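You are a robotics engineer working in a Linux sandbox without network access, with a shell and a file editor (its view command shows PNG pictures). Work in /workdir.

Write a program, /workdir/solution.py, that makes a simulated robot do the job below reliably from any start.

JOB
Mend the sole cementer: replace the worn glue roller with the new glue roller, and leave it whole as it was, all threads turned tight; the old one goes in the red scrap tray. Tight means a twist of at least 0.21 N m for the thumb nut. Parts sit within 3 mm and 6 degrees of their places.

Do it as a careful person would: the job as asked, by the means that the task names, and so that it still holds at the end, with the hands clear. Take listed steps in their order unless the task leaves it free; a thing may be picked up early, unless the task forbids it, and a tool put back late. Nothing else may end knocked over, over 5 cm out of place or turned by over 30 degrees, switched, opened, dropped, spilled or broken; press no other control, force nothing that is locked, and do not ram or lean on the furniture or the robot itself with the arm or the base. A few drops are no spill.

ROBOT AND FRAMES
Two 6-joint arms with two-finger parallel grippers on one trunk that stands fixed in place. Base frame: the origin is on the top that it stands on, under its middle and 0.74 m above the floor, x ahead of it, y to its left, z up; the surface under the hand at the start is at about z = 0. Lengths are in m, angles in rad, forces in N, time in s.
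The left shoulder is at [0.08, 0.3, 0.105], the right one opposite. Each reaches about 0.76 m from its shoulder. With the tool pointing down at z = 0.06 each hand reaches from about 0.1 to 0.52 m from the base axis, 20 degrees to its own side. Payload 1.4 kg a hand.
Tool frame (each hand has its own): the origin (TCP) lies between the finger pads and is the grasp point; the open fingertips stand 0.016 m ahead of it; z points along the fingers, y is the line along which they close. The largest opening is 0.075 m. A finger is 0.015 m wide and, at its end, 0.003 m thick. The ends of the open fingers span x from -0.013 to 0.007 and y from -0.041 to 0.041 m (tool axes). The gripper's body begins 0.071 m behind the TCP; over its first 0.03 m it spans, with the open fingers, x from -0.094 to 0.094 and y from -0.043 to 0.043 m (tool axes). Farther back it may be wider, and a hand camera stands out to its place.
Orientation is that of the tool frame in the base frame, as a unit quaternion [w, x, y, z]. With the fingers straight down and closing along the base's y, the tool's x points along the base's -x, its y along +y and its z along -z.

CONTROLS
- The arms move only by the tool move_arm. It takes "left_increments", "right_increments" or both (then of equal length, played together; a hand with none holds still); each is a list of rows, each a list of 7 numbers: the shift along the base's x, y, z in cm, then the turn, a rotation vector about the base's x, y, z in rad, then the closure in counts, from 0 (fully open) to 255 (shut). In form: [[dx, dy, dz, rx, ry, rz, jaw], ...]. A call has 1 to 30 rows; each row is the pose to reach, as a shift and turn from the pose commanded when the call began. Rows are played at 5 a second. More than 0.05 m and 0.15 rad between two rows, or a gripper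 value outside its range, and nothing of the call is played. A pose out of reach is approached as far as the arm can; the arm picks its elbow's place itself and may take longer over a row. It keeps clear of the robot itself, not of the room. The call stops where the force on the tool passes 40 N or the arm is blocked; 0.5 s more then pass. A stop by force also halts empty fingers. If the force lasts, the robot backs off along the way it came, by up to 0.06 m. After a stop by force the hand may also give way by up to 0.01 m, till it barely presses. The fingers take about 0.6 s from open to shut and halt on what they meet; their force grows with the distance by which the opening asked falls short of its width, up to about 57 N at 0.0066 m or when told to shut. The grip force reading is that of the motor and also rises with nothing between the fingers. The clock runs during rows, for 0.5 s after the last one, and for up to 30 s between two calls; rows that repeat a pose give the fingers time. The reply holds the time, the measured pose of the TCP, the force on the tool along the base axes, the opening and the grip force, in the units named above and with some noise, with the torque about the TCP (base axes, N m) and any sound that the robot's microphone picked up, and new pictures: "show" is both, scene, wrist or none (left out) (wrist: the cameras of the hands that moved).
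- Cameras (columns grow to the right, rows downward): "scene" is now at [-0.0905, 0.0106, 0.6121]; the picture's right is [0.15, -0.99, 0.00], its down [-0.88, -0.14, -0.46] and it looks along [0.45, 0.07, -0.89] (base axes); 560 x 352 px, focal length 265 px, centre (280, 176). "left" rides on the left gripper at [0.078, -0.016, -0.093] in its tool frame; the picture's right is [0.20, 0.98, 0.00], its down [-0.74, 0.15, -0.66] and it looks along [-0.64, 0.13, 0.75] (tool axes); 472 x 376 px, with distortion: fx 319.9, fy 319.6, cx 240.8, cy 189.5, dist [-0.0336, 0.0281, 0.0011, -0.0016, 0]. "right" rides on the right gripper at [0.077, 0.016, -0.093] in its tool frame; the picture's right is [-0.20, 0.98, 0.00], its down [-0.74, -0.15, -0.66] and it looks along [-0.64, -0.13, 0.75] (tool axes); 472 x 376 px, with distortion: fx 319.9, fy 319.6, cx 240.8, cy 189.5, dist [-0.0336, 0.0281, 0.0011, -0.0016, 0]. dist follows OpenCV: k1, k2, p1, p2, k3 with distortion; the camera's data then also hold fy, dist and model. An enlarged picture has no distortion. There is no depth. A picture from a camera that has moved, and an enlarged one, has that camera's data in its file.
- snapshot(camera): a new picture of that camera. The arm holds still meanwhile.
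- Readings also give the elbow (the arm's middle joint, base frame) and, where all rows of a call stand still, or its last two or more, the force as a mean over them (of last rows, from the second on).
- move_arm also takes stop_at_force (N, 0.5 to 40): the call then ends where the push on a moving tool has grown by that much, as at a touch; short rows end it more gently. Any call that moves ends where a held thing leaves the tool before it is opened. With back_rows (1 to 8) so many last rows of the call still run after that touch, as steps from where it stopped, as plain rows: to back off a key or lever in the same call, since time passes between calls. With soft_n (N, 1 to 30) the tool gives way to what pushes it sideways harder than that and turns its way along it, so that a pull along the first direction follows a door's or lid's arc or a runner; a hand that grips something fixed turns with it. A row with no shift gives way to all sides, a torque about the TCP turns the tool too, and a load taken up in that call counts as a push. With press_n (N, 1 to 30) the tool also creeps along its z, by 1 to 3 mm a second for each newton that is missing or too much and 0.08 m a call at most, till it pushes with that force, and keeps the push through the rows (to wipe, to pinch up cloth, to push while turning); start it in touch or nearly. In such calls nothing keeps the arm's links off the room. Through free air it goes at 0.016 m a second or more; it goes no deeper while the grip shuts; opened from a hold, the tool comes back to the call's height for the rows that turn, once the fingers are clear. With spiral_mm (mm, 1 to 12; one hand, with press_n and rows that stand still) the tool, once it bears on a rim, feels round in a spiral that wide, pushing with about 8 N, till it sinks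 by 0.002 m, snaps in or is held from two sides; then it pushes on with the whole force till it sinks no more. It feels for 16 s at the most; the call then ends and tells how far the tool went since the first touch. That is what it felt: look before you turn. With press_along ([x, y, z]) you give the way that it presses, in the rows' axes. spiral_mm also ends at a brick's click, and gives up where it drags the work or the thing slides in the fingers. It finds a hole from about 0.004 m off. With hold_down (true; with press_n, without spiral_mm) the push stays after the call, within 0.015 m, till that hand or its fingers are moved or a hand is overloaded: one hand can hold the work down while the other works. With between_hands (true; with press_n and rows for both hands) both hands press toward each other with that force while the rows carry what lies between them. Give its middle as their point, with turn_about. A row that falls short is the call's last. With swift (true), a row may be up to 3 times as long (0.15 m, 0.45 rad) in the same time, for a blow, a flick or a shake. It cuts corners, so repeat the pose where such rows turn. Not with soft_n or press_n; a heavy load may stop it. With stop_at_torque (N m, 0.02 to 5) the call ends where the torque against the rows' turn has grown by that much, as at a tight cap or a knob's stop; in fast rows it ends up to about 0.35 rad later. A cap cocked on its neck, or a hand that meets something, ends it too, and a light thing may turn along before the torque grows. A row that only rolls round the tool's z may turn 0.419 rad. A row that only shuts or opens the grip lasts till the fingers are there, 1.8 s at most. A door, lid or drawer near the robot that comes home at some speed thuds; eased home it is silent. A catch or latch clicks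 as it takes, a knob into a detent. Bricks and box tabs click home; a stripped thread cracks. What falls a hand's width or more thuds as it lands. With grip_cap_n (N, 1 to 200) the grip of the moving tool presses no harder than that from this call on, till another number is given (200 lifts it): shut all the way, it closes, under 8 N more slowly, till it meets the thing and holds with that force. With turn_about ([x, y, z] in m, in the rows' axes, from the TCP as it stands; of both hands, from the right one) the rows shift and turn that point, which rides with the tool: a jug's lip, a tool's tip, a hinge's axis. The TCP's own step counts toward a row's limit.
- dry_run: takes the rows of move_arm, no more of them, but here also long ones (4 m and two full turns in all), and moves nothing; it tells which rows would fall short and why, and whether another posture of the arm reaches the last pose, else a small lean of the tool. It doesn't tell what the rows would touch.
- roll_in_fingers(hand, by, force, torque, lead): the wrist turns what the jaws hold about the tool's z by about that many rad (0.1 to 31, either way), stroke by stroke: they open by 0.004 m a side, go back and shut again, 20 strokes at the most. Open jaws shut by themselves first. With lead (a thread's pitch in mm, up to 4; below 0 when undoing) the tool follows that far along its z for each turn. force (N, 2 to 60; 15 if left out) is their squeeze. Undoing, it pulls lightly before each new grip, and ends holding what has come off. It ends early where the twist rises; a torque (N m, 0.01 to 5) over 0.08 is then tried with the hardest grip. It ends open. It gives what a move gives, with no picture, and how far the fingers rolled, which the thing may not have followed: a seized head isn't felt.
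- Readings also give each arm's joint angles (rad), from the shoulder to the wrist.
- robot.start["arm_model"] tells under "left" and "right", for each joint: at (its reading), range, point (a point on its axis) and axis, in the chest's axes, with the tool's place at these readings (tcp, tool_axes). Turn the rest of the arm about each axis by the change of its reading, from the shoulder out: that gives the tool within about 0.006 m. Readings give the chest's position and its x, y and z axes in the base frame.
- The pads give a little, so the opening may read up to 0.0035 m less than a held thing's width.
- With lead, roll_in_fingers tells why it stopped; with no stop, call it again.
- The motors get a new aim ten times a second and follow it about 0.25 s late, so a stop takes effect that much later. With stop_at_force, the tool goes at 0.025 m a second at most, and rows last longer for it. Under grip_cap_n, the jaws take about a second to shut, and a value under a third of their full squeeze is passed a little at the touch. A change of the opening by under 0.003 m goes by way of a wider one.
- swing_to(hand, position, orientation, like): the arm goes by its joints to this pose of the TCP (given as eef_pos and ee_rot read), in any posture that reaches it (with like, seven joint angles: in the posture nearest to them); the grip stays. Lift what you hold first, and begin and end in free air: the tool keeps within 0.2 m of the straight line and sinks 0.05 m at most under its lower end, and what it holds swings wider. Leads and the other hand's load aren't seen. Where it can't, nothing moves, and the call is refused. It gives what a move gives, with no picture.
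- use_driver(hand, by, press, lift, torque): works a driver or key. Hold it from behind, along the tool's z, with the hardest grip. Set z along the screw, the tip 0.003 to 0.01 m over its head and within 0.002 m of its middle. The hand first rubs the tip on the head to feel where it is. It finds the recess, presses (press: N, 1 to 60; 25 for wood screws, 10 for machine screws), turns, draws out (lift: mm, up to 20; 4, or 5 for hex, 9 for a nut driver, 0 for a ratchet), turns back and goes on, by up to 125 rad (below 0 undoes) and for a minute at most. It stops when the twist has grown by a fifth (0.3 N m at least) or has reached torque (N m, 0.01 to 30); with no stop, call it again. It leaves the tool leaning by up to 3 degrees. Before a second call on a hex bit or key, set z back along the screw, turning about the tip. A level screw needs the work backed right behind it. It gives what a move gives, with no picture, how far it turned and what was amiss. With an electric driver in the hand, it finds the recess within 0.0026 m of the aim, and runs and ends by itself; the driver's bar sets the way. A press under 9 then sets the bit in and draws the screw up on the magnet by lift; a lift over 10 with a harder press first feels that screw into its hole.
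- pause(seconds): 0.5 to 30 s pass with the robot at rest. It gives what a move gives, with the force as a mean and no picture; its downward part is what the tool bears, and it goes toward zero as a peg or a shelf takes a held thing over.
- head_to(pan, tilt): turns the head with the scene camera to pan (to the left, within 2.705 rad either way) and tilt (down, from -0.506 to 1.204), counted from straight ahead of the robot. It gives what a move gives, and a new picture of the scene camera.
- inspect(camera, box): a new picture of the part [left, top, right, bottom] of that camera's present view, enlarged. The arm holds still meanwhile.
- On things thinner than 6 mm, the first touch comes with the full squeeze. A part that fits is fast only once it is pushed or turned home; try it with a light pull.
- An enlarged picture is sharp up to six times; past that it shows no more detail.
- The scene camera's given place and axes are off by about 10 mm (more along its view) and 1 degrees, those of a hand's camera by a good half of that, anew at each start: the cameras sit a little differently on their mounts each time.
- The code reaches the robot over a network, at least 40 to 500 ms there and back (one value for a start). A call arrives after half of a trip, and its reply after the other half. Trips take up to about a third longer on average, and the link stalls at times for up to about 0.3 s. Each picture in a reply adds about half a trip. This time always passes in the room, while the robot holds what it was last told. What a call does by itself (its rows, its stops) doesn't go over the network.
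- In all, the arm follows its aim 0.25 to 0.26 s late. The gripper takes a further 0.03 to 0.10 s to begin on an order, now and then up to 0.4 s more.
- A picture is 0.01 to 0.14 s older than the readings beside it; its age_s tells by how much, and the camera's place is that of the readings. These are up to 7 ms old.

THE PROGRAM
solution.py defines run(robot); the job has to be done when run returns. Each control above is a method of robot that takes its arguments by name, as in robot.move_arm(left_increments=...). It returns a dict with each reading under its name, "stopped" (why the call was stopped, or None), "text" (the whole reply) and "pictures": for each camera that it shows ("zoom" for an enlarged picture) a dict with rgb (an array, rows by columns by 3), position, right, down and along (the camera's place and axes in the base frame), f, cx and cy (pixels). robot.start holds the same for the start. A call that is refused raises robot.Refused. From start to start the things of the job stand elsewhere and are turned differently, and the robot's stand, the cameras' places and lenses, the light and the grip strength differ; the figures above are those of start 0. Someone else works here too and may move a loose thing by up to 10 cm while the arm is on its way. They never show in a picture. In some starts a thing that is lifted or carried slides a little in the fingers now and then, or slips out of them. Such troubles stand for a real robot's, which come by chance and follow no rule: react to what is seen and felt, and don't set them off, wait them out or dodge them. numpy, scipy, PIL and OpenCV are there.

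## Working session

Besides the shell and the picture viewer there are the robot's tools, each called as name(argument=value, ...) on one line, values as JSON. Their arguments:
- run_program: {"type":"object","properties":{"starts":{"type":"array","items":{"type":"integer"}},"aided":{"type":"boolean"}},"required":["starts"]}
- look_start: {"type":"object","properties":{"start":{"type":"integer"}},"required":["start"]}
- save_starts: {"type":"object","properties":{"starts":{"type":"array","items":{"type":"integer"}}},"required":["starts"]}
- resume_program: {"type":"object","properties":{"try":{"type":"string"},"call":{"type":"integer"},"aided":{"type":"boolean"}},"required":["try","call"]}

Start 0 reads:
time: 0.0
left_eef_pos: [0.3927, 0.2956, 0.1235]
left_ee_rot: [-0.017, -0.001, 1.0, -0.003]
left_contact_force: [0.1, 0.8, 0.2]
left_ft_torque: [0.01, -0.01, 0.03]
left_width: 0.075
left_gripper_force: 0.2
left_joint angles: [0.009, 0.443, 0.0, 1.293, 1.438, 1.566, 0.012]
left_elbow: [0.1932, 0.2988, 0.3431]
right_eef_pos: [0.3996, -0.2954, 0.1265]
right_ee_rot: [-0.01, 0.003, 1.0, 0.004]
right_contact_force: [1.2, -0.4, 1.1]
right_ft_torque: [-0.01, 0.06, 0.02]
right_width: 0.075
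right_gripper_force: 0.0
right_joint angles: [0.007, 0.463, 0.0, 1.251, 1.449, 1.564, 0.016]
right_elbow: [0.1981, -0.2991, 0.341]
chest position: [-0.0, 0.0, 0.105]
chest axes: [[1.0, 0.0, 0.0], [0.0, 1.0, 0.0], [0.0, 0.0, 1.0]]
head pan, tilt: [0.152, 1.094]
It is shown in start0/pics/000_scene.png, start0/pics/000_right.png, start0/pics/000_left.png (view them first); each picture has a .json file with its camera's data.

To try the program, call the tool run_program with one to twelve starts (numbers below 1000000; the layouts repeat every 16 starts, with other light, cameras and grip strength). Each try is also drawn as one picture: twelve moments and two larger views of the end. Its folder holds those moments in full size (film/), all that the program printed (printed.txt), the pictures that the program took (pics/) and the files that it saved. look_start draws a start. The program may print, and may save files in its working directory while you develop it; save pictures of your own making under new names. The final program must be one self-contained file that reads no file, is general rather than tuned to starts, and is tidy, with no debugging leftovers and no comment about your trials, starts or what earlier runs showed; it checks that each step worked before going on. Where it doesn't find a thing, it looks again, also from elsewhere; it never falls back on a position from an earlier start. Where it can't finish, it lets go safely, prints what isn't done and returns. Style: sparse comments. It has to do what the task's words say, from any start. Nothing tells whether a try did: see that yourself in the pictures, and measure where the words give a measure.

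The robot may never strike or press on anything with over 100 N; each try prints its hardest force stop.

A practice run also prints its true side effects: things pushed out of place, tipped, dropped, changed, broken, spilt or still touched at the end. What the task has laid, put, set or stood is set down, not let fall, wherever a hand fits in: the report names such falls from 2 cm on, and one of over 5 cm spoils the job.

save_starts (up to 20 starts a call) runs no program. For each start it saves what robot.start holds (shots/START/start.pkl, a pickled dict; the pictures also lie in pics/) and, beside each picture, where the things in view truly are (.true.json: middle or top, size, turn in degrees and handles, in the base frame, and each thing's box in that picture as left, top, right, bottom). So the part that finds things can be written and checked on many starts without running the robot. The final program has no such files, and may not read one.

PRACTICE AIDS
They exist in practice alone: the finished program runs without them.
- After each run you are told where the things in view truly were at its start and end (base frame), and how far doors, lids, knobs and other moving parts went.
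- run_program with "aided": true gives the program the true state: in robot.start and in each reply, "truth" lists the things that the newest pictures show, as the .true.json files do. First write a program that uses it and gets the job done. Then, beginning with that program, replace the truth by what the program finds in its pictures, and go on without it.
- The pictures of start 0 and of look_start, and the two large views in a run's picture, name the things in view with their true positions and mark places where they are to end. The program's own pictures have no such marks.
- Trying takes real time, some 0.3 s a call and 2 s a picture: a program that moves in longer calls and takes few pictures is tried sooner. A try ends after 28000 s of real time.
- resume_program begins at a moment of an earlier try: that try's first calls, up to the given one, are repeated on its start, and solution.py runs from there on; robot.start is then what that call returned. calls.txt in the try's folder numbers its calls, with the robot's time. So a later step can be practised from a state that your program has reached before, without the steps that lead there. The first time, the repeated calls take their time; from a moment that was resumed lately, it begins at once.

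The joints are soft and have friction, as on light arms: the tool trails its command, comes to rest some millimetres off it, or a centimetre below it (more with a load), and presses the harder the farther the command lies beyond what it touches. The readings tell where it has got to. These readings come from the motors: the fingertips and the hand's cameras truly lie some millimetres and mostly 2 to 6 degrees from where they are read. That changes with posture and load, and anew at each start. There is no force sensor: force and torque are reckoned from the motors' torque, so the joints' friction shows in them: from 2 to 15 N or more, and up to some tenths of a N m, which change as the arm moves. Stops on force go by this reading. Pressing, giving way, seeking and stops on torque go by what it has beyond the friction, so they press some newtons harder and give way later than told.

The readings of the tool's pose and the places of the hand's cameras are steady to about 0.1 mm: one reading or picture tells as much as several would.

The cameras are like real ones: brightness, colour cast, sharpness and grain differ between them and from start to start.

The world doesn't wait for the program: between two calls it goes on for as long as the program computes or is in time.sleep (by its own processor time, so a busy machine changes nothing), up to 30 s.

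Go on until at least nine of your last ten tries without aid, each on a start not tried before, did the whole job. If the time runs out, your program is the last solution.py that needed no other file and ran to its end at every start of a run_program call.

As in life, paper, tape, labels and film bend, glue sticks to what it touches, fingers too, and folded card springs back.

```bash
cd /workdir; ls -laR . | head -50; for f in start0/pics/*.json; do echo $f; cat $f; echo; done; nproc; free -g; python3 -V
```

```text
.:
total 16
drwxr-xr-x  4 agent agent 4096 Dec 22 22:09 .
drwxr-xr-x 22 root  root  4096 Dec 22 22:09 ..
drwxr-xr-x  2 agent agent 4096 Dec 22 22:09 pics
drwxr-xr-x  3 agent agent 4096 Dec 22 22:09 start0

./pics:
total 8
drwxr-xr-x 2 agent agent 4096 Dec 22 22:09 .
drwxr-xr-x 4 agent agent 4096 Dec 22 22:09 ..

./start0:
total 12
drwxr-xr-x 3 agent agent 4096 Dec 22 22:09 .
drwxr-xr-x 4 agent agent 4096 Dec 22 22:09 ..
drwxr-xr-x 2 agent agent 4096 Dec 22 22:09 pics

./start0/pics:
total 752
drwxr-xr-x 2 agent agent   4096 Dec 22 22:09 .
drwxr-xr-x 3 agent agent   4096 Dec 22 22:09 ..
-rw-r--r-- 1 agent agent    274 Jan  1  1970 000_left.json
-rw-r--r-- 1 agent agent 247043 Jan  1  1970 000_left.png
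-rw-r--r-- 1 agent agent    278 Jan  1  1970 000_right.json
-rw-r--r-- 1 agent agent 187923 Jan  1  1970 000_right.png
-rw-r--r-- 1 agent agent    196 Jan  1  1970 000_scene.json
-rw-r--r-- 1 agent agent 310179 Jan  1  1970 000_scene.png
start0/pics/000_left.json
{"position": [0.3182, 0.2792, 0.219], "right": [-0.2035, 0.979, 0.0031], "down": [0.7615, 0.1563, 0.629], "along": [0.6154, 0.1304, -0.7774], "f": 319.9, "cx": 240.8, "cy": 189.5, "fy": 319.6, "dist": [-0.0336, 0.0281, 0.0011, -0.0016, 0], "model": "radial", "age_s": 0.036}
start0/pics/000_right.json
{"position": [0.324, -0.2799, 0.2216], "right": [0.2117, 0.9773, 0.0027], "down": [0.7515, -0.1646, 0.6389], "along": [0.6249, -0.1332, -0.7692], "f": 319.9, "cx": 240.8, "cy": 189.5, "fy": 319.6, "dist": [-0.0336, 0.0281, 0.0011, -0.0016, 0], "model": "radial", "age_s": 0.045}
start0/pics/000_scene.json
{"position": [-0.0905, 0.0106, 0.6121], "right": [0.1519, -0.9884, 0.0], "down": [-0.8786, -0.135, -0.458], "along": [0.4527, 0.0696, -0.8889], "f": 264.9, "cx": 280.0, "cy": 176.0, "age_s": 0.02}
2
               total        used        free      shared  buff/cache   available
Mem:               3           0           3           0           0           3
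Swap:              0           0           0
Python 3.13.15
```

View /workdir/start0/pics/000_scene.png

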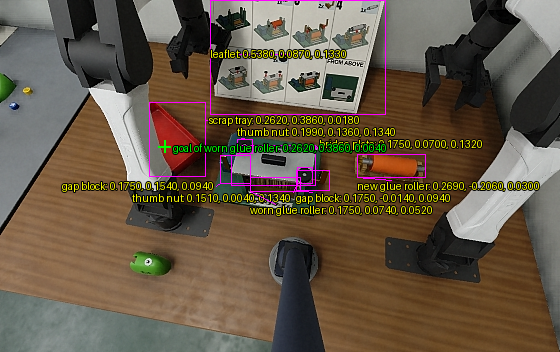

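View /workdir/start0/pics/000_right.png

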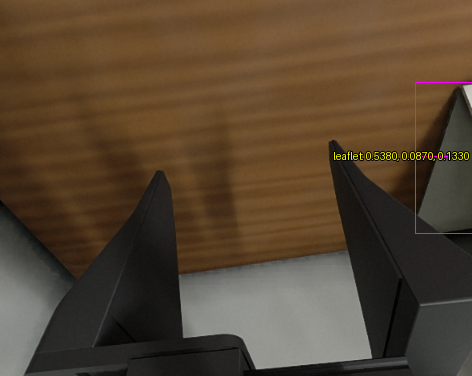

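View /workdir/start0/pics/000_left.png

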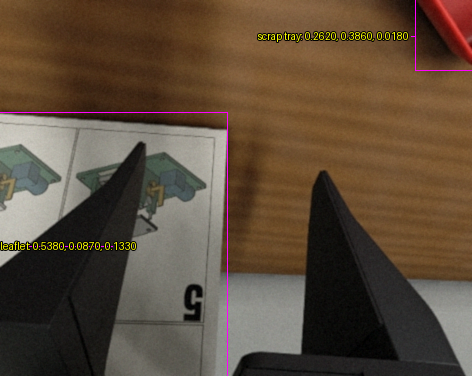

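save_starts(starts=[0,1,2,3,4,5,6,7,8,9,10,11,12,13,14,15])

```text
shots/0: start.pkl, pics/000_scene.true.json, pics/000_right.true.json, pics/000_left.true.json
shots/1: start.pkl, pics/000_scene.true.json, pics/000_right.true.json, pics/000_left.true.json
shots/2: start.pkl, pics/000_scene.true.json, pics/000_right.true.json, pics/000_left.true.json
shots/3: start.pkl, pics/000_scene.true.json, pics/000_right.true.json, pics/000_left.true.json
shots/4: start.pkl, pics/000_scene.true.json, pics/000_right.true.json, pics/000_left.true.json
shots/5: start.pkl, pics/000_scene.true.json, pics/000_right.true.json, pics/000_left.true.json
shots/6: start.pkl, pics/000_scene.true.json, pics/000_right.true.json, pics/000_left.true.json
shots/7: start.pkl, pics/000_scene.true.json, pics/000_right.true.json, pics/000_left.true.json
shots/8: start.pkl, pics/000_scene.true.json, pics/000_right.true.json, pics/000_left.true.json
shots/9: start.pkl, pics/000_scene.true.json, pics/000_right.true.json, pics/000_left.true.json
shots/10: start.pkl, pics/000_scene.true.json, pics/000_right.true.json, pics/000_left.true.json
shots/11: start.pkl, pics/000_scene.true.json, pics/000_right.true.json, pics/000_left.true.json
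shots/12: start.pkl, pics/000_scene.true.json, pics/000_right.true.json, pics/000_left.true.json
shots/13: start.pkl, pics/000_scene.true.json, pics/000_right.true.json, pics/000_left.true.json
shots/14: start.pkl, pics/000_scene.true.json, pics/000_right.true.json, pics/000_left.true.json
shots/15: start.pkl, pics/000_scene.true.json, pics/000_right.true.json, pics/000_left.true.json
```

look_start(start=1)

```text
time: 0.0
left_eef_pos: [0.3985, 0.2954, 0.1119]
left_ee_rot: [-0.005, -0.001, 1.0, -0.004]
left_contact_force: [0.0, -0.3, 0.1]
left_ft_torque: [-0.01, 0.03, 0.03]
left_width: 0.075
left_gripper_force: 0.1
left_joint angles: [0.009, 0.443, 0.0, 1.335, 1.374, 1.564, 0.01]
left_elbow: [0.193, 0.299, 0.344]
right_eef_pos: [0.3971, -0.2953, 0.1193]
right_ee_rot: [-0.016, 0.005, 1.0, 0.003]
right_contact_force: [-0.3, -0.1, 0.7]
right_ft_torque: [-0.03, -0.02, 0.01]
right_width: 0.075
right_gripper_force: 0.1
right_joint angles: [0.009, 0.459, 0.0, 1.286, 1.428, 1.564, 0.019]
right_elbow: [0.197, -0.2989, 0.342]
chest position: [0.0, 0.0001, 0.1049]
chest axes: [[1.0, 0.0, 0.0], [0.0, 1.0, 0.0], [0.0, 0.0, 1.0]]
head pan, tilt: [0.44, 1.201]
pictures: runs/002_start1/pics/000_scene.png, runs/002_start1/pics/000_right.png, runs/002_start1/pics/000_left.png
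```

```bash
cd /workdir; ls shots/0 shots/0/pics; python3 -c "
import json
for s in [0,1]:
  d=json.load(open(f'shots/{s}/pics/000_scene.true.json'))
  print(json.dumps(d))
import pickle
d=pickle.load(open('shots/0/start.pkl','rb'))
for k,v in d.items():
  if k!='pictures': print(k,v)
for k,v in d['pictures'].items(): print(k,{a:b for a,b in v.items() if a!='rgb'})
"; pip list 2>/dev/null
```

```text
shots/0:
pics
start.pkl

shots/0/pics:
000_left.json
000_left.png
000_left.true.json
000_right.json
000_right.png
000_right.true.json
000_scene.json
000_scene.png
000_scene.true.json
{"time_s": 0.0, "things": [{"name": "new glue roller", "centre": [0.269, -0.206, 0.03], "size": [0.158, 0.044, 0.044], "yaw": -90.0, "tilt": 7, "foot_top_z": [0.005, 0.055], "box": [357, 154, 425, 177]}, {"name": "bridge plate", "centre": [0.175, 0.07, 0.132], "size": [0.164, 0.072, 0.028], "yaw": -90.0, "tilt": 0, "foot_top_z": [0.118, 0.146], "box": [231, 145, 315, 185]}, {"name": "gap block", "centre": [0.175, -0.014, 0.094], "size": [0.062, 0.052, 0.06], "yaw": -90.0, "tilt": 0, "foot_top_z": [0.064, 0.124], "box": [296, 170, 329, 190]}, {"name": "gap block", "centre": [0.175, 0.154, 0.094], "size": [0.062, 0.052, 0.06], "yaw": 90.0, "tilt": 0, "foot_top_z": [0.064, 0.124], "box": [220, 155, 250, 183]}, {"name": "thumb nut", "centre": [0.151, 0.004, 0.134], "size": [0.03, 0.03, 0.015], "yaw": -90.0, "tilt": 0, "foot_top_z": [0.126, 0.141], "box": [297, 167, 312, 183]}, {"name": "thumb nut", "centre": [0.199, 0.136, 0.134], "size": [0.03, 0.03, 0.015], "yaw": -90.0, "tilt": 0, "foot_top_z": [0.126, 0.141], "box": [237, 139, 252, 153]}, {"name": "worn glue roller", "centre": [0.175, 0.074, 0.052], "size": [0.158, 0.044, 0.044], "yaw": -90.0, "tilt": 0, "foot_top_z": [0.03, 0.074], "box": [250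, 177, 300, 191]}, {"name": "red scrap tray", "top": [0.262, 0.386, 0.004], "size": [0.214, 0.104], "yaw": -124.0}, {"name": "scrap tray", "centre": [0.262, 0.386, 0.018], "size": [0.22, 0.11, 0.035], "yaw": -124.0, "tilt": 0, "foot_top_z": [0.0, 0.035], "box": [149, 102, 205, 176]}, {"name": "leaflet", "centre": [0.538, 0.087, 0.133], "size": [0.42, 0.193, 0.265], "yaw": -90.0, "tilt": 0, "foot_top_z": [0.0, 0.265], "box": [210, 0, 385, 114]}]}
{"time_s": 0.0, "things": [{"name": "new glue roller", "centre": [0.269, -0.206, 0.03], "size": [0.158, 0.044, 0.044], "yaw": -90.0, "tilt": 7, "foot_top_z": [0.005, 0.055], "box": [389, 160, 450, 189]}, {"name": "bridge plate", "centre": [0.175, 0.07, 0.132], "size": [0.164, 0.072, 0.028], "yaw": -90.0, "tilt": 0, "foot_top_z": [0.118, 0.146], "box": [282, 128, 355, 173]}, {"name": "gap block", "centre": [0.175, -0.014, 0.094], "size": [0.062, 0.052, 0.06], "yaw": -90.0, "tilt": 0, "foot_top_z": [0.064, 0.124], "box": [331, 163, 364, 175]}, {"name": "gap block", "centre": [0.175, 0.154, 0.094], "size": [0.062, 0.052, 0.06], "yaw": 90.0, "tilt": 0, "foot_top_z": [0.064, 0.124], "box": [276, 130, 296, 158]}, {"name": "thumb nut", "centre": [0.151, 0.004, 0.134], "size": [0.03, 0.03, 0.015], "yaw": -90.0, "tilt": 0, "foot_top_z": [0.126, 0.141], "box": [335, 157, 349, 170]}, {"name": "thumb nut", "centre": [0.199, 0.136, 0.134], "size": [0.03, 0.03, 0.015], "yaw": -90.0, "tilt": 0, "foot_top_z": [0.126, 0.141], "box": [292, 121, 304, 134]}, {"name": "worn glue roller", "centre": [0.175, 0.074, 0.052], "size": [0.158, 0.044, 0.044], "yaw": -90.0, "tilt": 0, "foot_top_z": [0.03, 0.074], "box": [294, 154, 332, 175]}, {"name": "leaflet", "centre": [0.534, 0.156, 0.133], "size": [0.42, 0.193, 0.265], "yaw": -88.0, "tilt": 0, "foot_top_z":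 [0.0, 0.265], "box": [263, 0, 438, 114]}, {"name": "scrap tray", "centre": [0.226, 0.383, 0.018], "size": [0.22, 0.11, 0.035], "yaw": -117.0, "tilt": 0, "foot_top_z": [0.0, 0.035], "box": [195, 92, 261, 147]}]}
stopped None
text time: 0.0
left_eef_pos: [0.3927, 0.2956, 0.1235]
left_ee_rot: [-0.017, -0.001, 1.0, -0.003]
left_contact_force: [0.1, 0.8, 0.2]
left_ft_torque: [0.01, -0.01, 0.03]
left_width: 0.075
left_gripper_force: 0.2
left_joint angles: [0.009, 0.443, 0.0, 1.293, 1.438, 1.566, 0.012]
left_elbow: [0.1932, 0.2988, 0.3431]
right_eef_pos: [0.3996, -0.2954, 0.1265]
right_ee_rot: [-0.01, 0.003, 1.0, 0.004]
right_contact_force: [1.2, -0.4, 1.1]
right_ft_torque: [-0.01, 0.06, 0.02]
right_width: 0.075
right_gripper_force: 0.0
right_joint angles: [0.007, 0.463, 0.0, 1.251, 1.449, 1.564, 0.016]
right_elbow: [0.1981, -0.2991, 0.341]
chest position: [-0.0, 0.0, 0.105]
chest axes: [[1.0, 0.0, 0.0], [0.0, 1.0, 0.0], [0.0, 0.0, 1.0]]
head pan, tilt: [0.152, 1.094]
time 0.0
left_eef_pos [0.3927, 0.2956, 0.1235]
left_ee_rot [-0.017, -0.001, 1.0, -0.003]
left_contact_force [0.1, 0.8, 0.2]
left_ft_torque [0.01, -0.01, 0.03]
left_width 0.075
left_gripper_force 0.2
left_joint angles [0.009, 0.443, 0.0, 1.293, 1.438, 1.566, 0.012]
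left_elbow [0.1932, 0.2988, 0.3431]
right_eef_pos [0.3996, -0.2954, 0.1265]
right_ee_rot [-0.01, 0.003, 1.0, 0.004]
right_contact_force [1.2, -0.4, 1.1]
right_ft_torque [-0.01, 0.06, 0.02]
right_width 0.075
right_gripper_force 0.0
right_joint angles [0.007, 0.463, 0.0, 1.251, 1.449, 1.564, 0.016]
right_elbow [0.1981, -0.2991, 0.341]
chest position [-0.0, 0.0, 0.105]
chest axes [[1.0, 0.0, 0.0], [0.0, 1.0, 0.0], [0.0, 0.0, 1.0]]
head pan, tilt [0.152, 1.094]
arm_model {'left': {'at': [0.00908, 0.44384, 0.0, 1.29311, 1.43902, 1.56556, 0.01134], 'range': [[-2.58309, 3.01942], [-1.53589, 2.05949], [0.0, 0.0], [0.03491, 3.05433], [-1.53589, 1.53589], [0.03491, 3.10669], [-2.05949, 2.05949]], 'point': [[0.06, 0.3, -0.0409], [0.08, 0.2998, 0.0], [0.08, 0.2998, 0.0], [0.1934, 0.2988, 0.2385], [0.4449, 0.2965, 0.2571], [0.4818, 0.2961, 0.1818], [0.4411, 0.2963, 0.1478]], 'axis': [[0.0, 0.0, -1.0], [0.0091, 1.0, 0.0], [0.0, 0.0, 0.0], [0.0091, 1.0, 0.0], [0.0091, 1.0, 0.0], [0.9994, -0.0091, -0.0344], [0.0344, 0.0049, 0.9994]], 'slides': [False, False, False, False, False, False, False], 'tcp': [0.3927, 0.2956, 0.0184], 'tool_axes': [[-0.9994, -0.0022, 0.0345], [-0.0024, 1.0, -0.0049], [-0.0344, -0.0049, -0.9994]]}, 'right': {'at': [0.00768, 0.46181, 0.0, 1.2521, 1.44827, 1.56347, 0.01518], 'range': [[-2.58309, 3.01942], [-1.53589, 2.05949], [0.0, 0.0], [0.03491, 3.05433], [-1.53589, 1.53589], [0.03491, 3.10669], [-2.05949, 2.05949]], 'point': [[0.06, -0.3, -0.0409], [0.08, -0.2998, 0.0], [0.08, -0.2998, 0.0], [0.1976, -0.2989, 0.2364], [0.4487, -0.297, 0.2608], [0.4866, -0.2967, 0.186], [0.4464, -0.2967, 0.1516]], 'axis': [[0.0, 0.0, 1.0], [-0.0078, 1.0, 0.0], [0.0, 0.0, 0.0], [-0.0078, 1.0, 0.0], [-0.0078, 1.0, 0.0], [-0.9998, -0.0078, 0.0205], [-0.0206, 0.0072, -0.9998]], 'slides':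 [False, False, False, False, False, False, False], 'tcp': [0.3997, -0.2955, 0.0215], 'tool_axes': [[-0.9998, 0.0075, 0.0206], [0.0076, 0.9999, 0.007], [-0.0206, 0.0072, -0.9998]]}}
scene {'position': array([-0.0905,  0.0106,  0.6121]), 'right': array([ 0.1519, -0.9884,  0.    ]), 'down': array([-0.8786, -0.135 , -0.458 ]), 'along': array([ 0.4527,  0.0696, -0.8889]), 'f': 264.9, 'cx': 280.0, 'cy': 176.0, 'age_s': 0.02}
right {'position': array([ 0.324 , -0.2799,  0.2216]), 'right': array([0.2117, 0.9773, 0.0027]), 'down': array([ 0.7515, -0.1646,  0.6389]), 'along': array([ 0.6249, -0.1332, -0.7692]), 'f': 319.9, 'cx': 240.8, 'cy': 189.5, 'fy': 319.6, 'dist': array([-0.0336,  0.0281,  0.0011, -0.0016,  0.    ]), 'model': 'radial', 'age_s': 0.045}
left {'position': array([0.3182, 0.2792, 0.219 ]), 'right': array([-0.2035,  0.979 ,  0.0031]), 'down': array([0.7615, 0.1563, 0.629 ]), 'along': array([ 0.6154,  0.1304, -0.7774]), 'f': 319.9, 'cx': 240.8, 'cy': 189.5, 'fy': 319.6, 'dist': array([-0.0336,  0.0281,  0.0011, -0.0016,  0.    ]), 'model': 'radial', 'age_s': 0.036}
```

```bash
cd /workdir; mkdir -p tmp; python3 -c "
import cv2,numpy as np
ims=[cv2.imread(f'shots/{s}/pics/000_scene.png') for s in range(16)]
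for i,im in enumerate(ims): cv2.putText(im,str(i),(5,25),0,0.8,(0,255,255),2)
for k in range(2):
  cv2.imwrite(f'tmp/m{k}.png',np.vstack([np.hstack(ims[k*8+r*2:k*8+r*2+2]) for r in range(4)]))
"
```

```text
(no output)
```

View /workdir/tmp/m0.png

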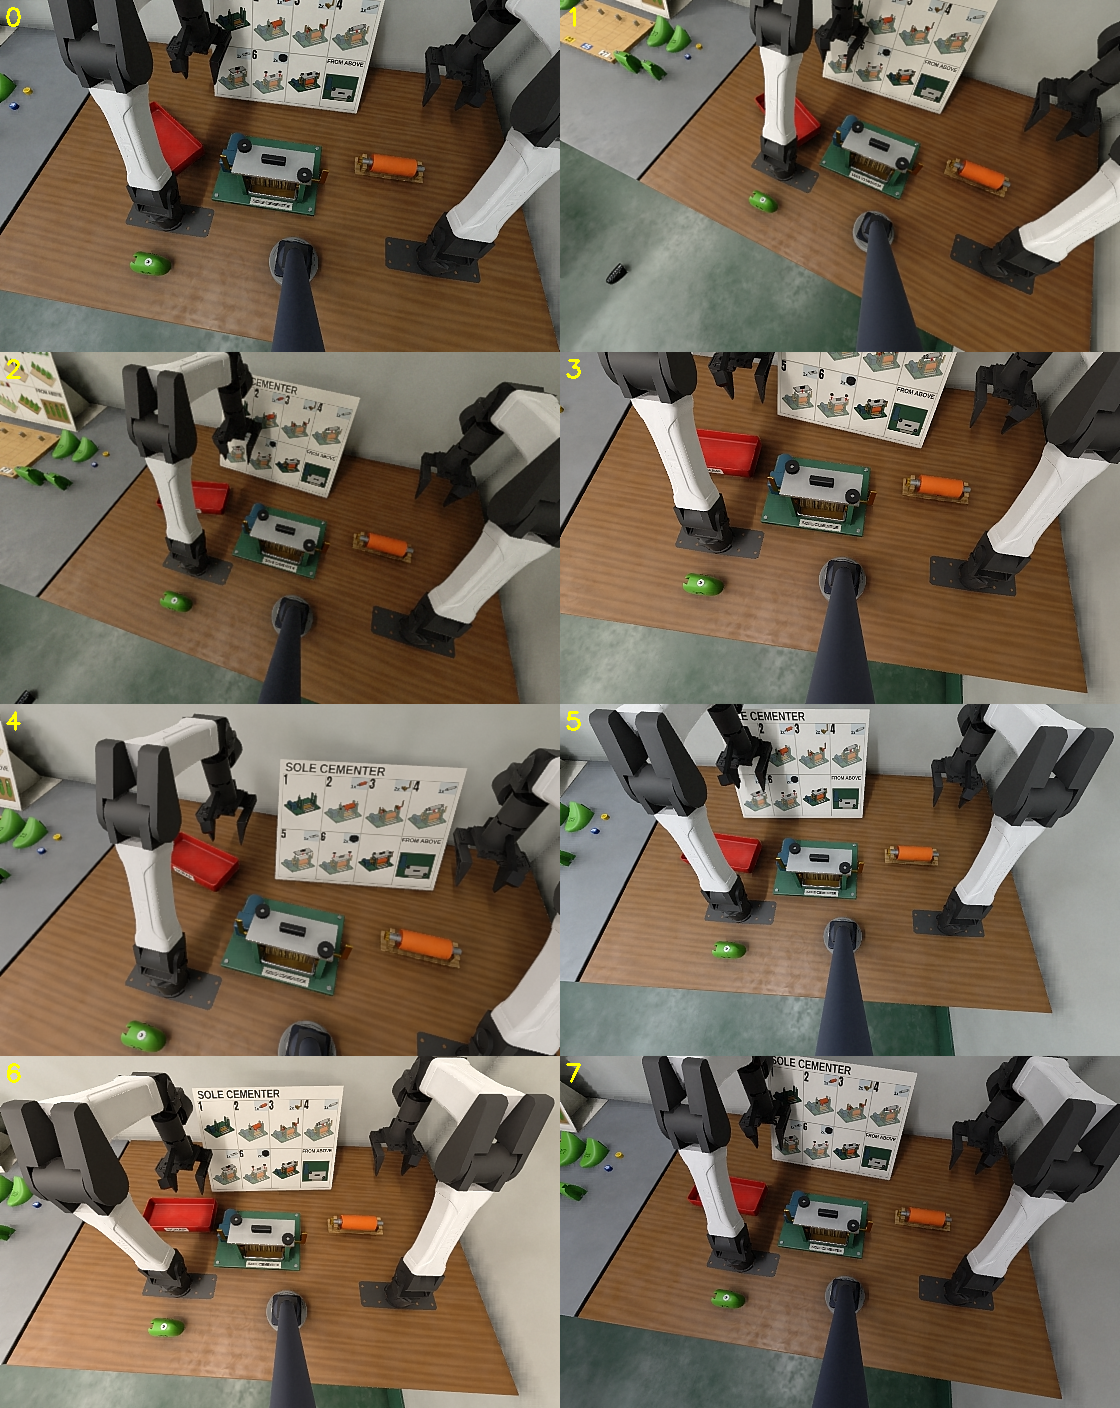

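View /workdir/tmp/m1.png

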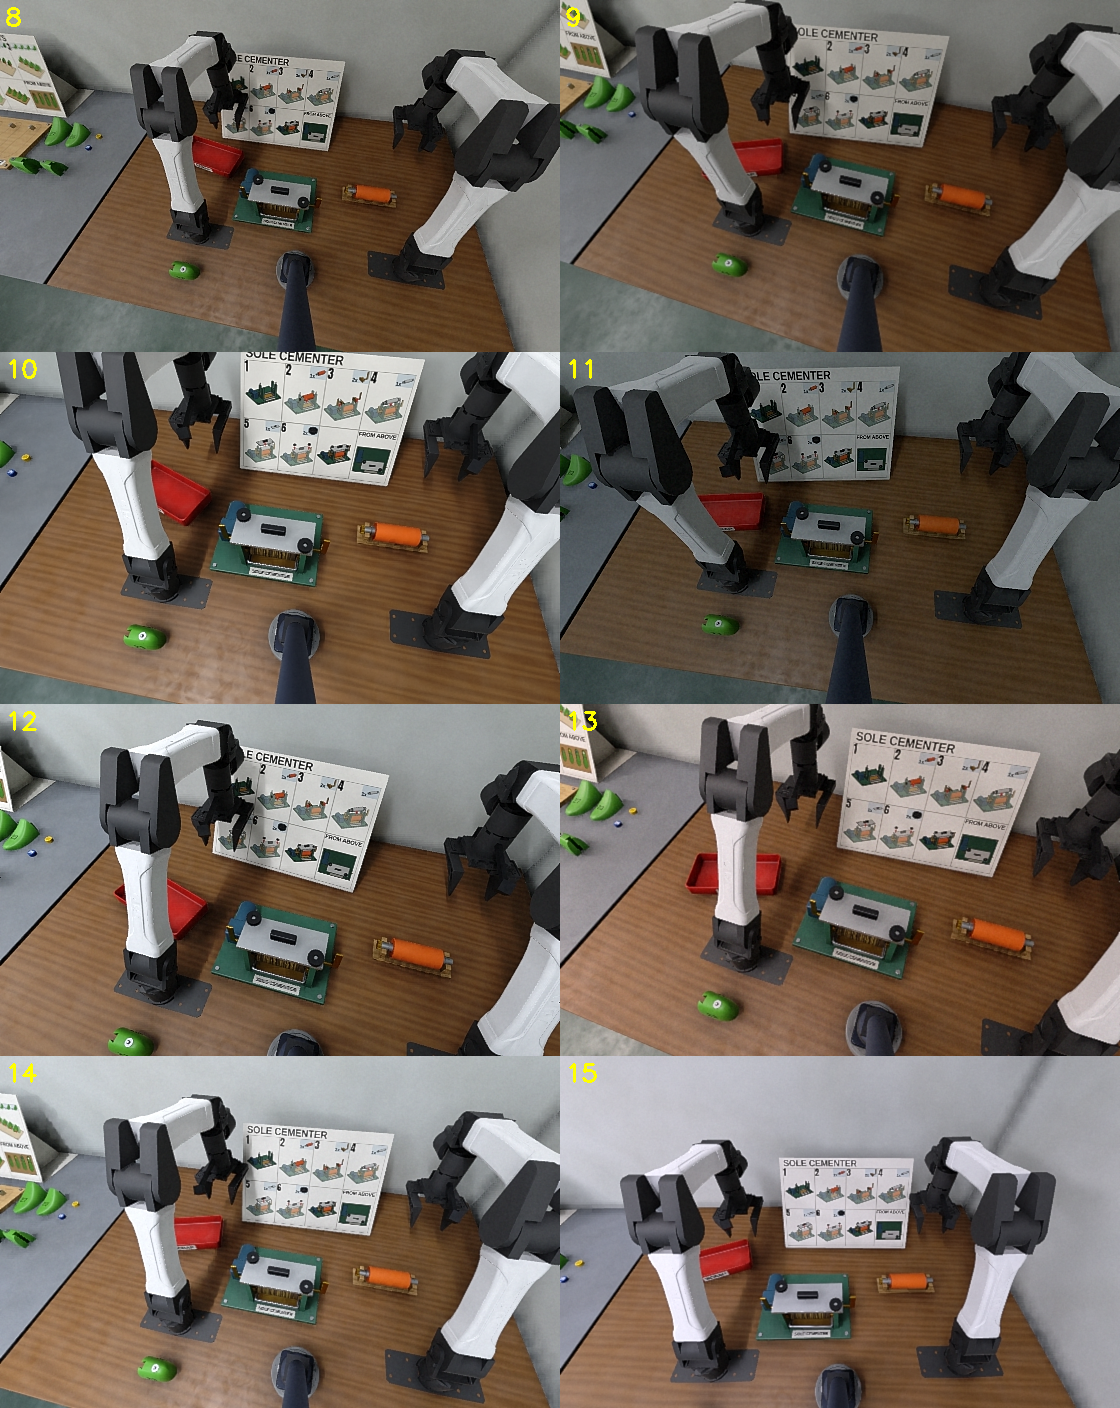

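```bash
cd /workdir; python3 -c "
import json,pickle
for s in range(16):
  d=json.load(open(f'shots/{s}/pics/000_scene.true.json'))
  st=pickle.load(open(f'shots/{s}/start.pkl','rb'))
  print(s,[(t['name'][:8],t.get('centre'),t['yaw']) for t in d['things'] if t['name'] in ('new glue roller','bridge plate','scrap tray','leaflet')], st['pictures']['scene']['f'],st['pictures']['scene']['position'],st['pictures']['left']['f'],st['pictures']['right']['f'], st['chest position'])
"
cat > solution.py <<'E'
import numpy as np
def proj(p,P):
    d=np.array(P)-p['position']
    z=d@p['along']
    return p['cx']+p['f']*(d@p['right'])/z, p['cy']+p['f']*(d@p['down'])/z
def run(robot):
    print([m for m in dir(robot) if not m.startswith('_')])
    r=robot.head_to(pan=0.1,tilt=0.85)
    print(r['text'])
    p=r['pictures']['scene']
    for t in r['truth']: print(t)
    def ins(P,w):
        u,v=proj(p,P)
        q=robot.inspect(camera='scene',box=[int(u-w/2),int(v-w*0.35),int(u+w/2),int(v+w*0.35)])
        print(q['text']); z=q['pictures']['zoom']; print({k:(v if k!='rgb' else v.shape) for k,v in z.items()})
    ins([0.175,0.07,0.08],120)
    ins([0.269,-0.206,0.03],90)
    L=[t for t in r['truth'] if t['name']=='leaflet'][0]['centre']
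    ins(L,200)
    for dy in (0.1,-0.1):
        for dz in (0.05,-0.06):
            ins([L[0]+dz*0.6,L[1]+dy,L[2]+dz],95)
E
```

```text
0 [('new glue', [0.269, -0.206, 0.03], -90.0), ('bridge p', [0.175, 0.07, 0.132], -90.0), ('scrap tr', [0.262, 0.386, 0.018], -124.0), ('leaflet', [0.538, 0.087, 0.133], -90.0)] 264.9 [-0.0905  0.0106  0.6121] 319.9 319.9 [-0.0, 0.0, 0.105]
1 [('new glue', [0.269, -0.206, 0.03], -90.0), ('bridge p', [0.175, 0.07, 0.132], -90.0), ('leaflet', [0.534, 0.156, 0.133], -88.0), ('scrap tr', [0.226, 0.383, 0.018], -117.0)] 223.1 [-0.1045  0.0261  0.6051] 319.9 319.9 [0.0, 0.0001, 0.1049]
2 [('new glue', [0.269, -0.206, 0.03], -90.0), ('bridge p', [0.175, 0.07, 0.132], -90.0), ('leaflet', [0.521, 0.185, 0.133], -95.0), ('scrap tr', [0.272, 0.414, 0.018], -79.0)] 211.8 [-0.0896  0.0213  0.6148] 319.9 319.9 [0.0, -0.0001, 0.1048]
3 [('new glue', [0.269, -0.206, 0.03], -90.0), ('bridge p', [0.175, 0.07, 0.132], -90.0), ('scrap tr', [0.286, 0.376, 0.018], -89.0), ('leaflet', [0.52, 0.029, 0.133], -97.0)] 264.5 [-0.0993  0.0093  0.6051] 319.9 319.9 [-0.0, 0.0001, 0.1051]
4 [('new glue', [0.269, -0.206, 0.03], -90.0), ('bridge p', [0.175, 0.07, 0.132], -90.0), ('scrap tr', [0.379, 0.39, 0.018], -106.0), ('leaflet', [0.511, -0.029, 0.133], -81.0)] 278.0 [-0.0795  0.0227  0.6257] 319.9 319.9 [0.0001, 0.0001, 0.1049]
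5 [('new glue', [0.269, -0.206, 0.03], -90.0), ('bridge p', [0.175, 0.07, 0.132], -90.0), ('leaflet', [0.504, 0.167, 0.133], -86.0), ('scrap tr', [0.245, 0.396, 0.018], -96.0)] 212.4 [-0.0951  0.0041  0.6077] 319.9 319.9 [-0.0, -0.0, 0.105]
6 [('new glue', [0.269, -0.206, 0.03], -90.0), ('bridge p', [0.175, 0.07, 0.132], -90.0), ('scrap tr', [0.281, 0.352, 0.018], -88.0), ('leaflet', [0.499, 0.072, 0.133], -86.0)] 210.8 [-0.0899  0.0046  0.6119] 319.9 319.9 [-0.0001, -0.0001, 0.1048]
7 [('new glue', [0.269, -0.206, 0.03], -90.0), ('bridge p', [0.175, 0.07, 0.132], -90.0), ('scrap tr', [0.262, 0.409, 0.018], -92.0), ('leaflet', [0.519, 0.105, 0.133], -93.0)] 222.3 [-0.0921  0.01    0.6106] 319.9 319.9 [-0.0001, -0.0, 0.1051]
8 [('new glue', [0.269, -0.206, 0.03], -90.0), ('bridge p', [0.175, 0.07, 0.132], -90.0), ('scrap tr', [0.338, 0.359, 0.018], -102.0), ('leaflet', [0.539, 0.144, 0.133], -90.0)] 211.9 [-0.0807  0.0143  0.6121] 319.9 319.9 [0.0, 0.0001, 0.1051]
9 [('new glue', [0.269, -0.206, 0.03], -90.0), ('bridge p', [0.175, 0.07, 0.132], -90.0), ('scrap tr', [0.232, 0.4, 0.018], -68.0), ('leaflet', [0.495, 0.121, 0.133], -83.0)] 250.9 [-0.0875  0.02    0.6164] 319.9 319.9 [-0.0001, -0.0, 0.105]
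10 [('new glue', [0.269, -0.206, 0.03], -90.0), ('bridge p', [0.175, 0.07, 0.132], -90.0), ('scrap tr', [0.309, 0.386, 0.018], -113.0), ('leaflet', [0.531, 0.008, 0.133], -90.0)] 269.5 [-0.0873  0.012   0.6151] 319.9 319.9 [0.0, -0.0001, 0.1051]
11 [('new glue', [0.269, -0.206, 0.03], -90.0), ('bridge p', [0.175, 0.07, 0.132], -90.0), ('scrap tr', [0.248, 0.392, 0.018], -81.0), ('leaflet', [0.503, 0.14, 0.133], -83.0)] 243.8 [-0.089  0.009  0.613] 319.9 319.9 [-0.0001, -0.0002, 0.1052]
12 [('new glue', [0.269, -0.206, 0.03], -90.0), ('bridge p', [0.175, 0.07, 0.132], -90.0), ('leaflet', [0.532, 0.141, 0.133], -94.0), ('scrap tr', [0.249, 0.405, 0.018], -107.0)] 285.6 [-0.0784  0.0218  0.6266] 319.9 319.9 [0.0, -0.0, 0.1049]
13 [('new glue', [0.269, -0.206, 0.03], -90.0), ('bridge p', [0.175, 0.07, 0.132], -90.0), ('scrap tr', [0.245, 0.425, 0.018], -73.0), ('leaflet', [0.533, 0.007, 0.133], -86.0)] 291.1 [-0.0837  0.0242  0.6214] 319.9 319.9 [0.0, -0.0, 0.1049]
14 [('new glue', [0.269, -0.206, 0.03], -90.0), ('bridge p', [0.175, 0.07, 0.132], -90.0), ('scrap tr', [0.312, 0.396, 0.018], -75.0), ('leaflet', [0.512, 0.038, 0.133], -87.0)] 232.3 [-0.0776  0.0158  0.6259] 319.9 319.9 [0.0002, 0.0002, 0.105]
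15 [('new glue', [0.269, -0.206, 0.03], -90.0), ('bridge p', [0.175, 0.07, 0.132], -90.0), ('scrap tr', [0.354, 0.397, 0.018], -70.0), ('leaflet', [0.515, -0.031, 0.133], -91.0)] 225.7 [-7.190e-02 -5.000e-04  6.314e-01] 319.9 319.9 [-0.0, -0.0001, 0.1051]
```

run_program(starts=[13], aided=true)

```text
start 13: the program ran to its end; ended at 4 s after 8 calls; force stops 0; side effects: none; picture: runs/003_start13/film.png
truly, at the start (base frame, m): new glue roller middle [0.269, -0.206, 0.03], turned -90.0 degrees; bridge plate middle [0.175, 0.07, 0.132], turned -90.0 degrees; gap block middle [0.175, -0.014, 0.094], turned -90.0 degrees; gap block middle [0.175, 0.154, 0.094], turned 90.0 degrees; thumb nut middle [0.151, 0.004, 0.134], turned -90.0 degrees; thumb nut middle [0.199, 0.136, 0.134], turned -90.0 degrees; worn glue roller middle [0.175, 0.074, 0.052], turned -90.0 degrees; scrap tray middle [0.245, 0.425, 0.018], turned -73.0 degrees; leaflet middle [0.533, 0.007, 0.133], turned -86.0 degrees
truly, at the end (base frame, m): new glue roller middle [0.269, -0.206, 0.03], turned -90.0 degrees; bridge plate middle [0.175, 0.07, 0.132], turned -90.0 degrees; gap block middle [0.175, -0.014, 0.094], turned -90.0 degrees; gap block middle [0.175, 0.154, 0.094], turned 90.0 degrees; thumb nut middle [0.151, 0.004, 0.134], turned -90.0 degrees; thumb nut middle [0.199, 0.136, 0.134], turned -90.0 degrees; worn glue roller middle [0.175, 0.074, 0.052], turned -90.0 degrees; scrap tray middle [0.245, 0.425, 0.018], turned -73.0 degrees; leaflet middle [0.533, 0.007, 0.133], turned -86.0 degrees
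size': [0.158, 0.044, 0.044], 'yaw': -90.0, 'tilt': 0, 'foot_top_z': [0.03, 0.074]}
{'name': 'scrap tray', 'centre': [0.245, 0.425, 0.018], 'size': [0.22, 0.11, 0.035], 'yaw': -73.0, 'tilt': 0, 'foot_top_z': [0.0, 0.035]}
{'name': 'leaflet', 'centre': [0.533, 0.007, 0.133], 'size': [0.42, 0.193, 0.265], 'yaw': -86.0, 'tilt': 0, 'foot_top_z': [0.0, 0.265]}
4.19 times; it has an f, cx and cy of its own
{'position': array([-0.0724,  0.0089,  0.6315]), 'right': array([ 0.1007, -0.9949,  0.    ]), 'down': array([-0.7481, -0.0757, -0.6593]), 'along': array([ 0.6559,  0.0664, -0.7519]), 'f': 1219.7, 'cx': 355.4, 'cy': -188.6, 'age_s': 0.103, 'rgb': (352, 560, 3)}
5.59 times; it has an f, cx and cy of its own
{'position': array([-0.0724,  0.0089,  0.6315]), 'right': array([ 0.1006, -0.9949,  0.    ]), 'down': array([-0.7481, -0.0757, -0.6593]), 'along': array([ 0.6559,  0.0664, -0.7519]), 'f': 1626.3, 'cx': -329.0, 'cy': -206.7, 'age_s': 0.099, 'rgb': (352, 560, 3)}
2.51 times; it has an f, cx and cy of its own
{'position': array([-0.0724,  0.0089,  0.6315]), 'right': array([ 0.1006, -0.9949,  0.    ]), 'down': array([-0.7481, -0.0757, -0.6593]), 'along': array([ 0.6559,  0.0664, -0.7519]), 'f': 731.8, 'cx': 222.2, 'cy': 294.2, 'age_s': 0.094, 'rgb': (352, 560, 3)}
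5.33 times; it has an f, cx and cy of its own
{'position': array([-0.0724,  0.0089,  0.6315]), 'right': array([ 0.1006, -0.9949,  0.    ]), 'down': array([-0.7481, -0.0757, -0.6593]), 'along': array([ 0.6559,  0.0664, -0.7519]), 'f': 1552.4, 'cx': 352.0, 'cy': 560.0, 'age_s': 0.1, 'rgb': (352, 560, 3)}
5.33 times; it has an f, cx and cy of its own
{'position': array([-0.0724,  0.0089,  0.6315]), 'right': array([ 0.1006, -0.9949,  0.    ]), 'down': array([-0.7481, -0.0757, -0.6593]), 'along': array([ 0.6559,  0.0664, -0.7519]), 'f': 1552.4, 'cx': 362.7, 'cy': 304.0, 'age_s': 0.086, 'rgb': (352, 560, 3)}
5.25 times; it has an f, cx and cy of its own
{'position': array([-0.0724,  0.0089,  0.6315]), 'right': array([ 0.1006, -0.9949,  0.    ]), 'down': array([-0.7481, -0.0757, -0.6593]), 'along': array([ 0.6559,  0.0664, -0.7519]), 'f': 1529.2, 'cx': -53.6, 'cy': 530.6, 'age_s': 0.111, 'rgb': (352, 560, 3)}
5.33 times; it has an f, cx and cy of its own
{'position': array([-0.0724,  0.0089,  0.6315]), 'right': array([ 0.1006, -0.9949,  0.    ]), 'down': array([-0.7481, -0.0757, -0.6593]), 'along': array([ 0.6559,  0.0664, -0.7519]), 'f': 1552.4, 'cx': -32.0, 'cy': 277.3, 'age_s': 0.117, 'rgb': (352, 560, 3)}
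```

```bash
cd /workdir; ls -R runs/003_start13; cat runs/003_start13/calls.txt; head -30 runs/003_start13/printed.txt; cat > mont.py <<'E'
import sys,cv2,numpy as np
out=sys.argv[1]; nc=int(sys.argv[2]); sc=float(sys.argv[3]); fs=sys.argv[4:]
ims=[cv2.imread(f) for f in fs]
H=max(i.shape[0] for i in ims); W=max(i.shape[1] for i in ims)
nr=(len(ims)+nc-1)//nc
M=np.zeros((nr*H,nc*W,3),np.uint8)
for k,(im,f) in enumerate(zip(ims,fs)):
    cv2.putText(im,f.split('/')[-1][:-4],(3,14),0,0.5,(0,255,255),1)
    M[k//nc*H:k//nc*H+im.shape[0],k%nc*W:k%nc*W+im.shape[1]]=im
cv2.imwrite(out,cv2.resize(M,None,fx=sc,fy=sc,interpolation=cv2.INTER_CUBIC if sc>1 else cv2.INTER_AREA))
E
f=($(ls runs/003_start13/pics/*zoom*.png)); python3 mont.py tmp/a.png 1 2 ${f[0]} ${f[1]}; python3 mont.py tmp/b.png 2 1.6 ${f[3]} ${f[5]} ${f[4]} ${f[6]}
```

```text
runs/003_start13:
calls.txt
film
film.png
pics
printed.txt
solution.py

runs/003_start13/film:
00_0s.png
01_0s.png
02_0s.png
03_1s.png
04_1s.png
05_1s.png
06_1s.png
07_1s.png
08_1s.png
09_4s.png
10_4s.png
11_4s.png

runs/003_start13/pics:
000_left.json
000_left.png
000_right.json
000_right.png
000_scene.json
000_scene.png
001_scene.json
001_scene.png
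002_zoom.json
002_zoom.png
003_zoom.json
003_zoom.png
004_zoom.json
004_zoom.png
005_zoom.json
005_zoom.png
006_zoom.json
006_zoom.png
007_zoom.json
007_zoom.png
008_zoom.json
008_zoom.png
1 1.3 s head_to
2 1.6 s inspect
3 1.9 s inspect
4 2.2 s inspect
5 2.6 s inspect
6 2.9 s inspect
7 3.3 s inspect
8 3.6 s inspect
['Refused', 'start']
time: 1.3
left_eef_pos: [0.3979, 0.295, 0.1056]
left_ee_rot: [-0.007, -0.001, 1.0, -0.004]
left_contact_force: [-0.1, -0.2, 0.1]
left_ft_torque: [0.0, 0.02, 0.02]
left_width: 0.075
left_gripper_force: 0.0
left_joint angles: [0.009, 0.442, 0.0, 1.363, 1.351, 1.562, 0.01]
left_elbow: [0.1931, 0.2991, 0.344]
right_eef_pos: [0.3971, -0.295, 0.1192]
right_ee_rot: [-0.016, 0.001, 1.0, 0.003]
right_contact_force: [0.9, -0.2, -0.1]
right_ft_torque: [-0.05, -0.03, 0.0]
right_width: 0.075
right_gripper_force: 0.0
right_joint angles: [0.009, 0.459, 0.0, 1.288, 1.426, 1.564, 0.012]
right_elbow: [0.197, -0.2991, 0.3421]
chest position: [0.0, -0.0, 0.1049]
chest axes: [[1.0, 0.0, 0.0], [0.0, 1.0, 0.0], [0.0, 0.0, 1.0]]
head pan, tilt: [0.101, 0.852]
{'name': 'new glue roller', 'centre': [0.269, -0.206, 0.03], 'size': [0.158, 0.044, 0.044], 'yaw': -90.0, 'tilt': 7, 'foot_top_z': [0.005, 0.055]}
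{'name': 'bridge plate', 'centre': [0.175, 0.07, 0.132], 'size': [0.164, 0.072, 0.028], 'yaw': -90.0, 'tilt': 0, 'foot_top_z': [0.118, 0.146]}
{'name': 'gap block', 'centre': [0.175, -0.014, 0.094], 'size': [0.062, 0.052, 0.06], 'yaw': -90.0, 'tilt': 0, 'foot_top_z': [0.064, 0.124]}
{'name': 'gap block', 'centre': [0.175, 0.154, 0.094], 'size': [0.062, 0.052, 0.06], 'yaw': 90.0, 'tilt': 0, 'foot_top_z': [0.064, 0.124]}
{'name': 'thumb nut', 'centre': [0.151, 0.004, 0.134], 'size': [0.03, 0.03, 0.015], 'yaw': -90.0, 'tilt': 0, 'foot_top_z': [0.126, 0.141]}
{'name': 'thumb nut', 'centre': [0.199, 0.136, 0.134], 'size': [0.03, 0.03, 0.015], 'yaw': -90.0, 'tilt': 0, 'foot_top_z': [0.126, 0.141]}
{'name': 'worn glue roller', 'centre': [0.175, 0.074, 0.052], 'size': [0.158, 0.044, 0.044], 'yaw': -90.0, 'tilt': 0, 'foot_top_z': [0.03, 0.074]}
{'name': 'scrap tray', 'centre': [0.245, 0.425, 0.018], 'size': [0.22, 0.11, 0.035], 'yaw': -73.0, 'tilt': 0, 'foot_top_z': [0.0, 0.035]}
{'name': 'leaflet', 'centre': [0.533, 0.007, 0.133], 'size': [0.42, 0.193, 0.265], 'yaw': -86.0, 'tilt': 0, 'foot_top_z': [0.0, 0.265]}
```

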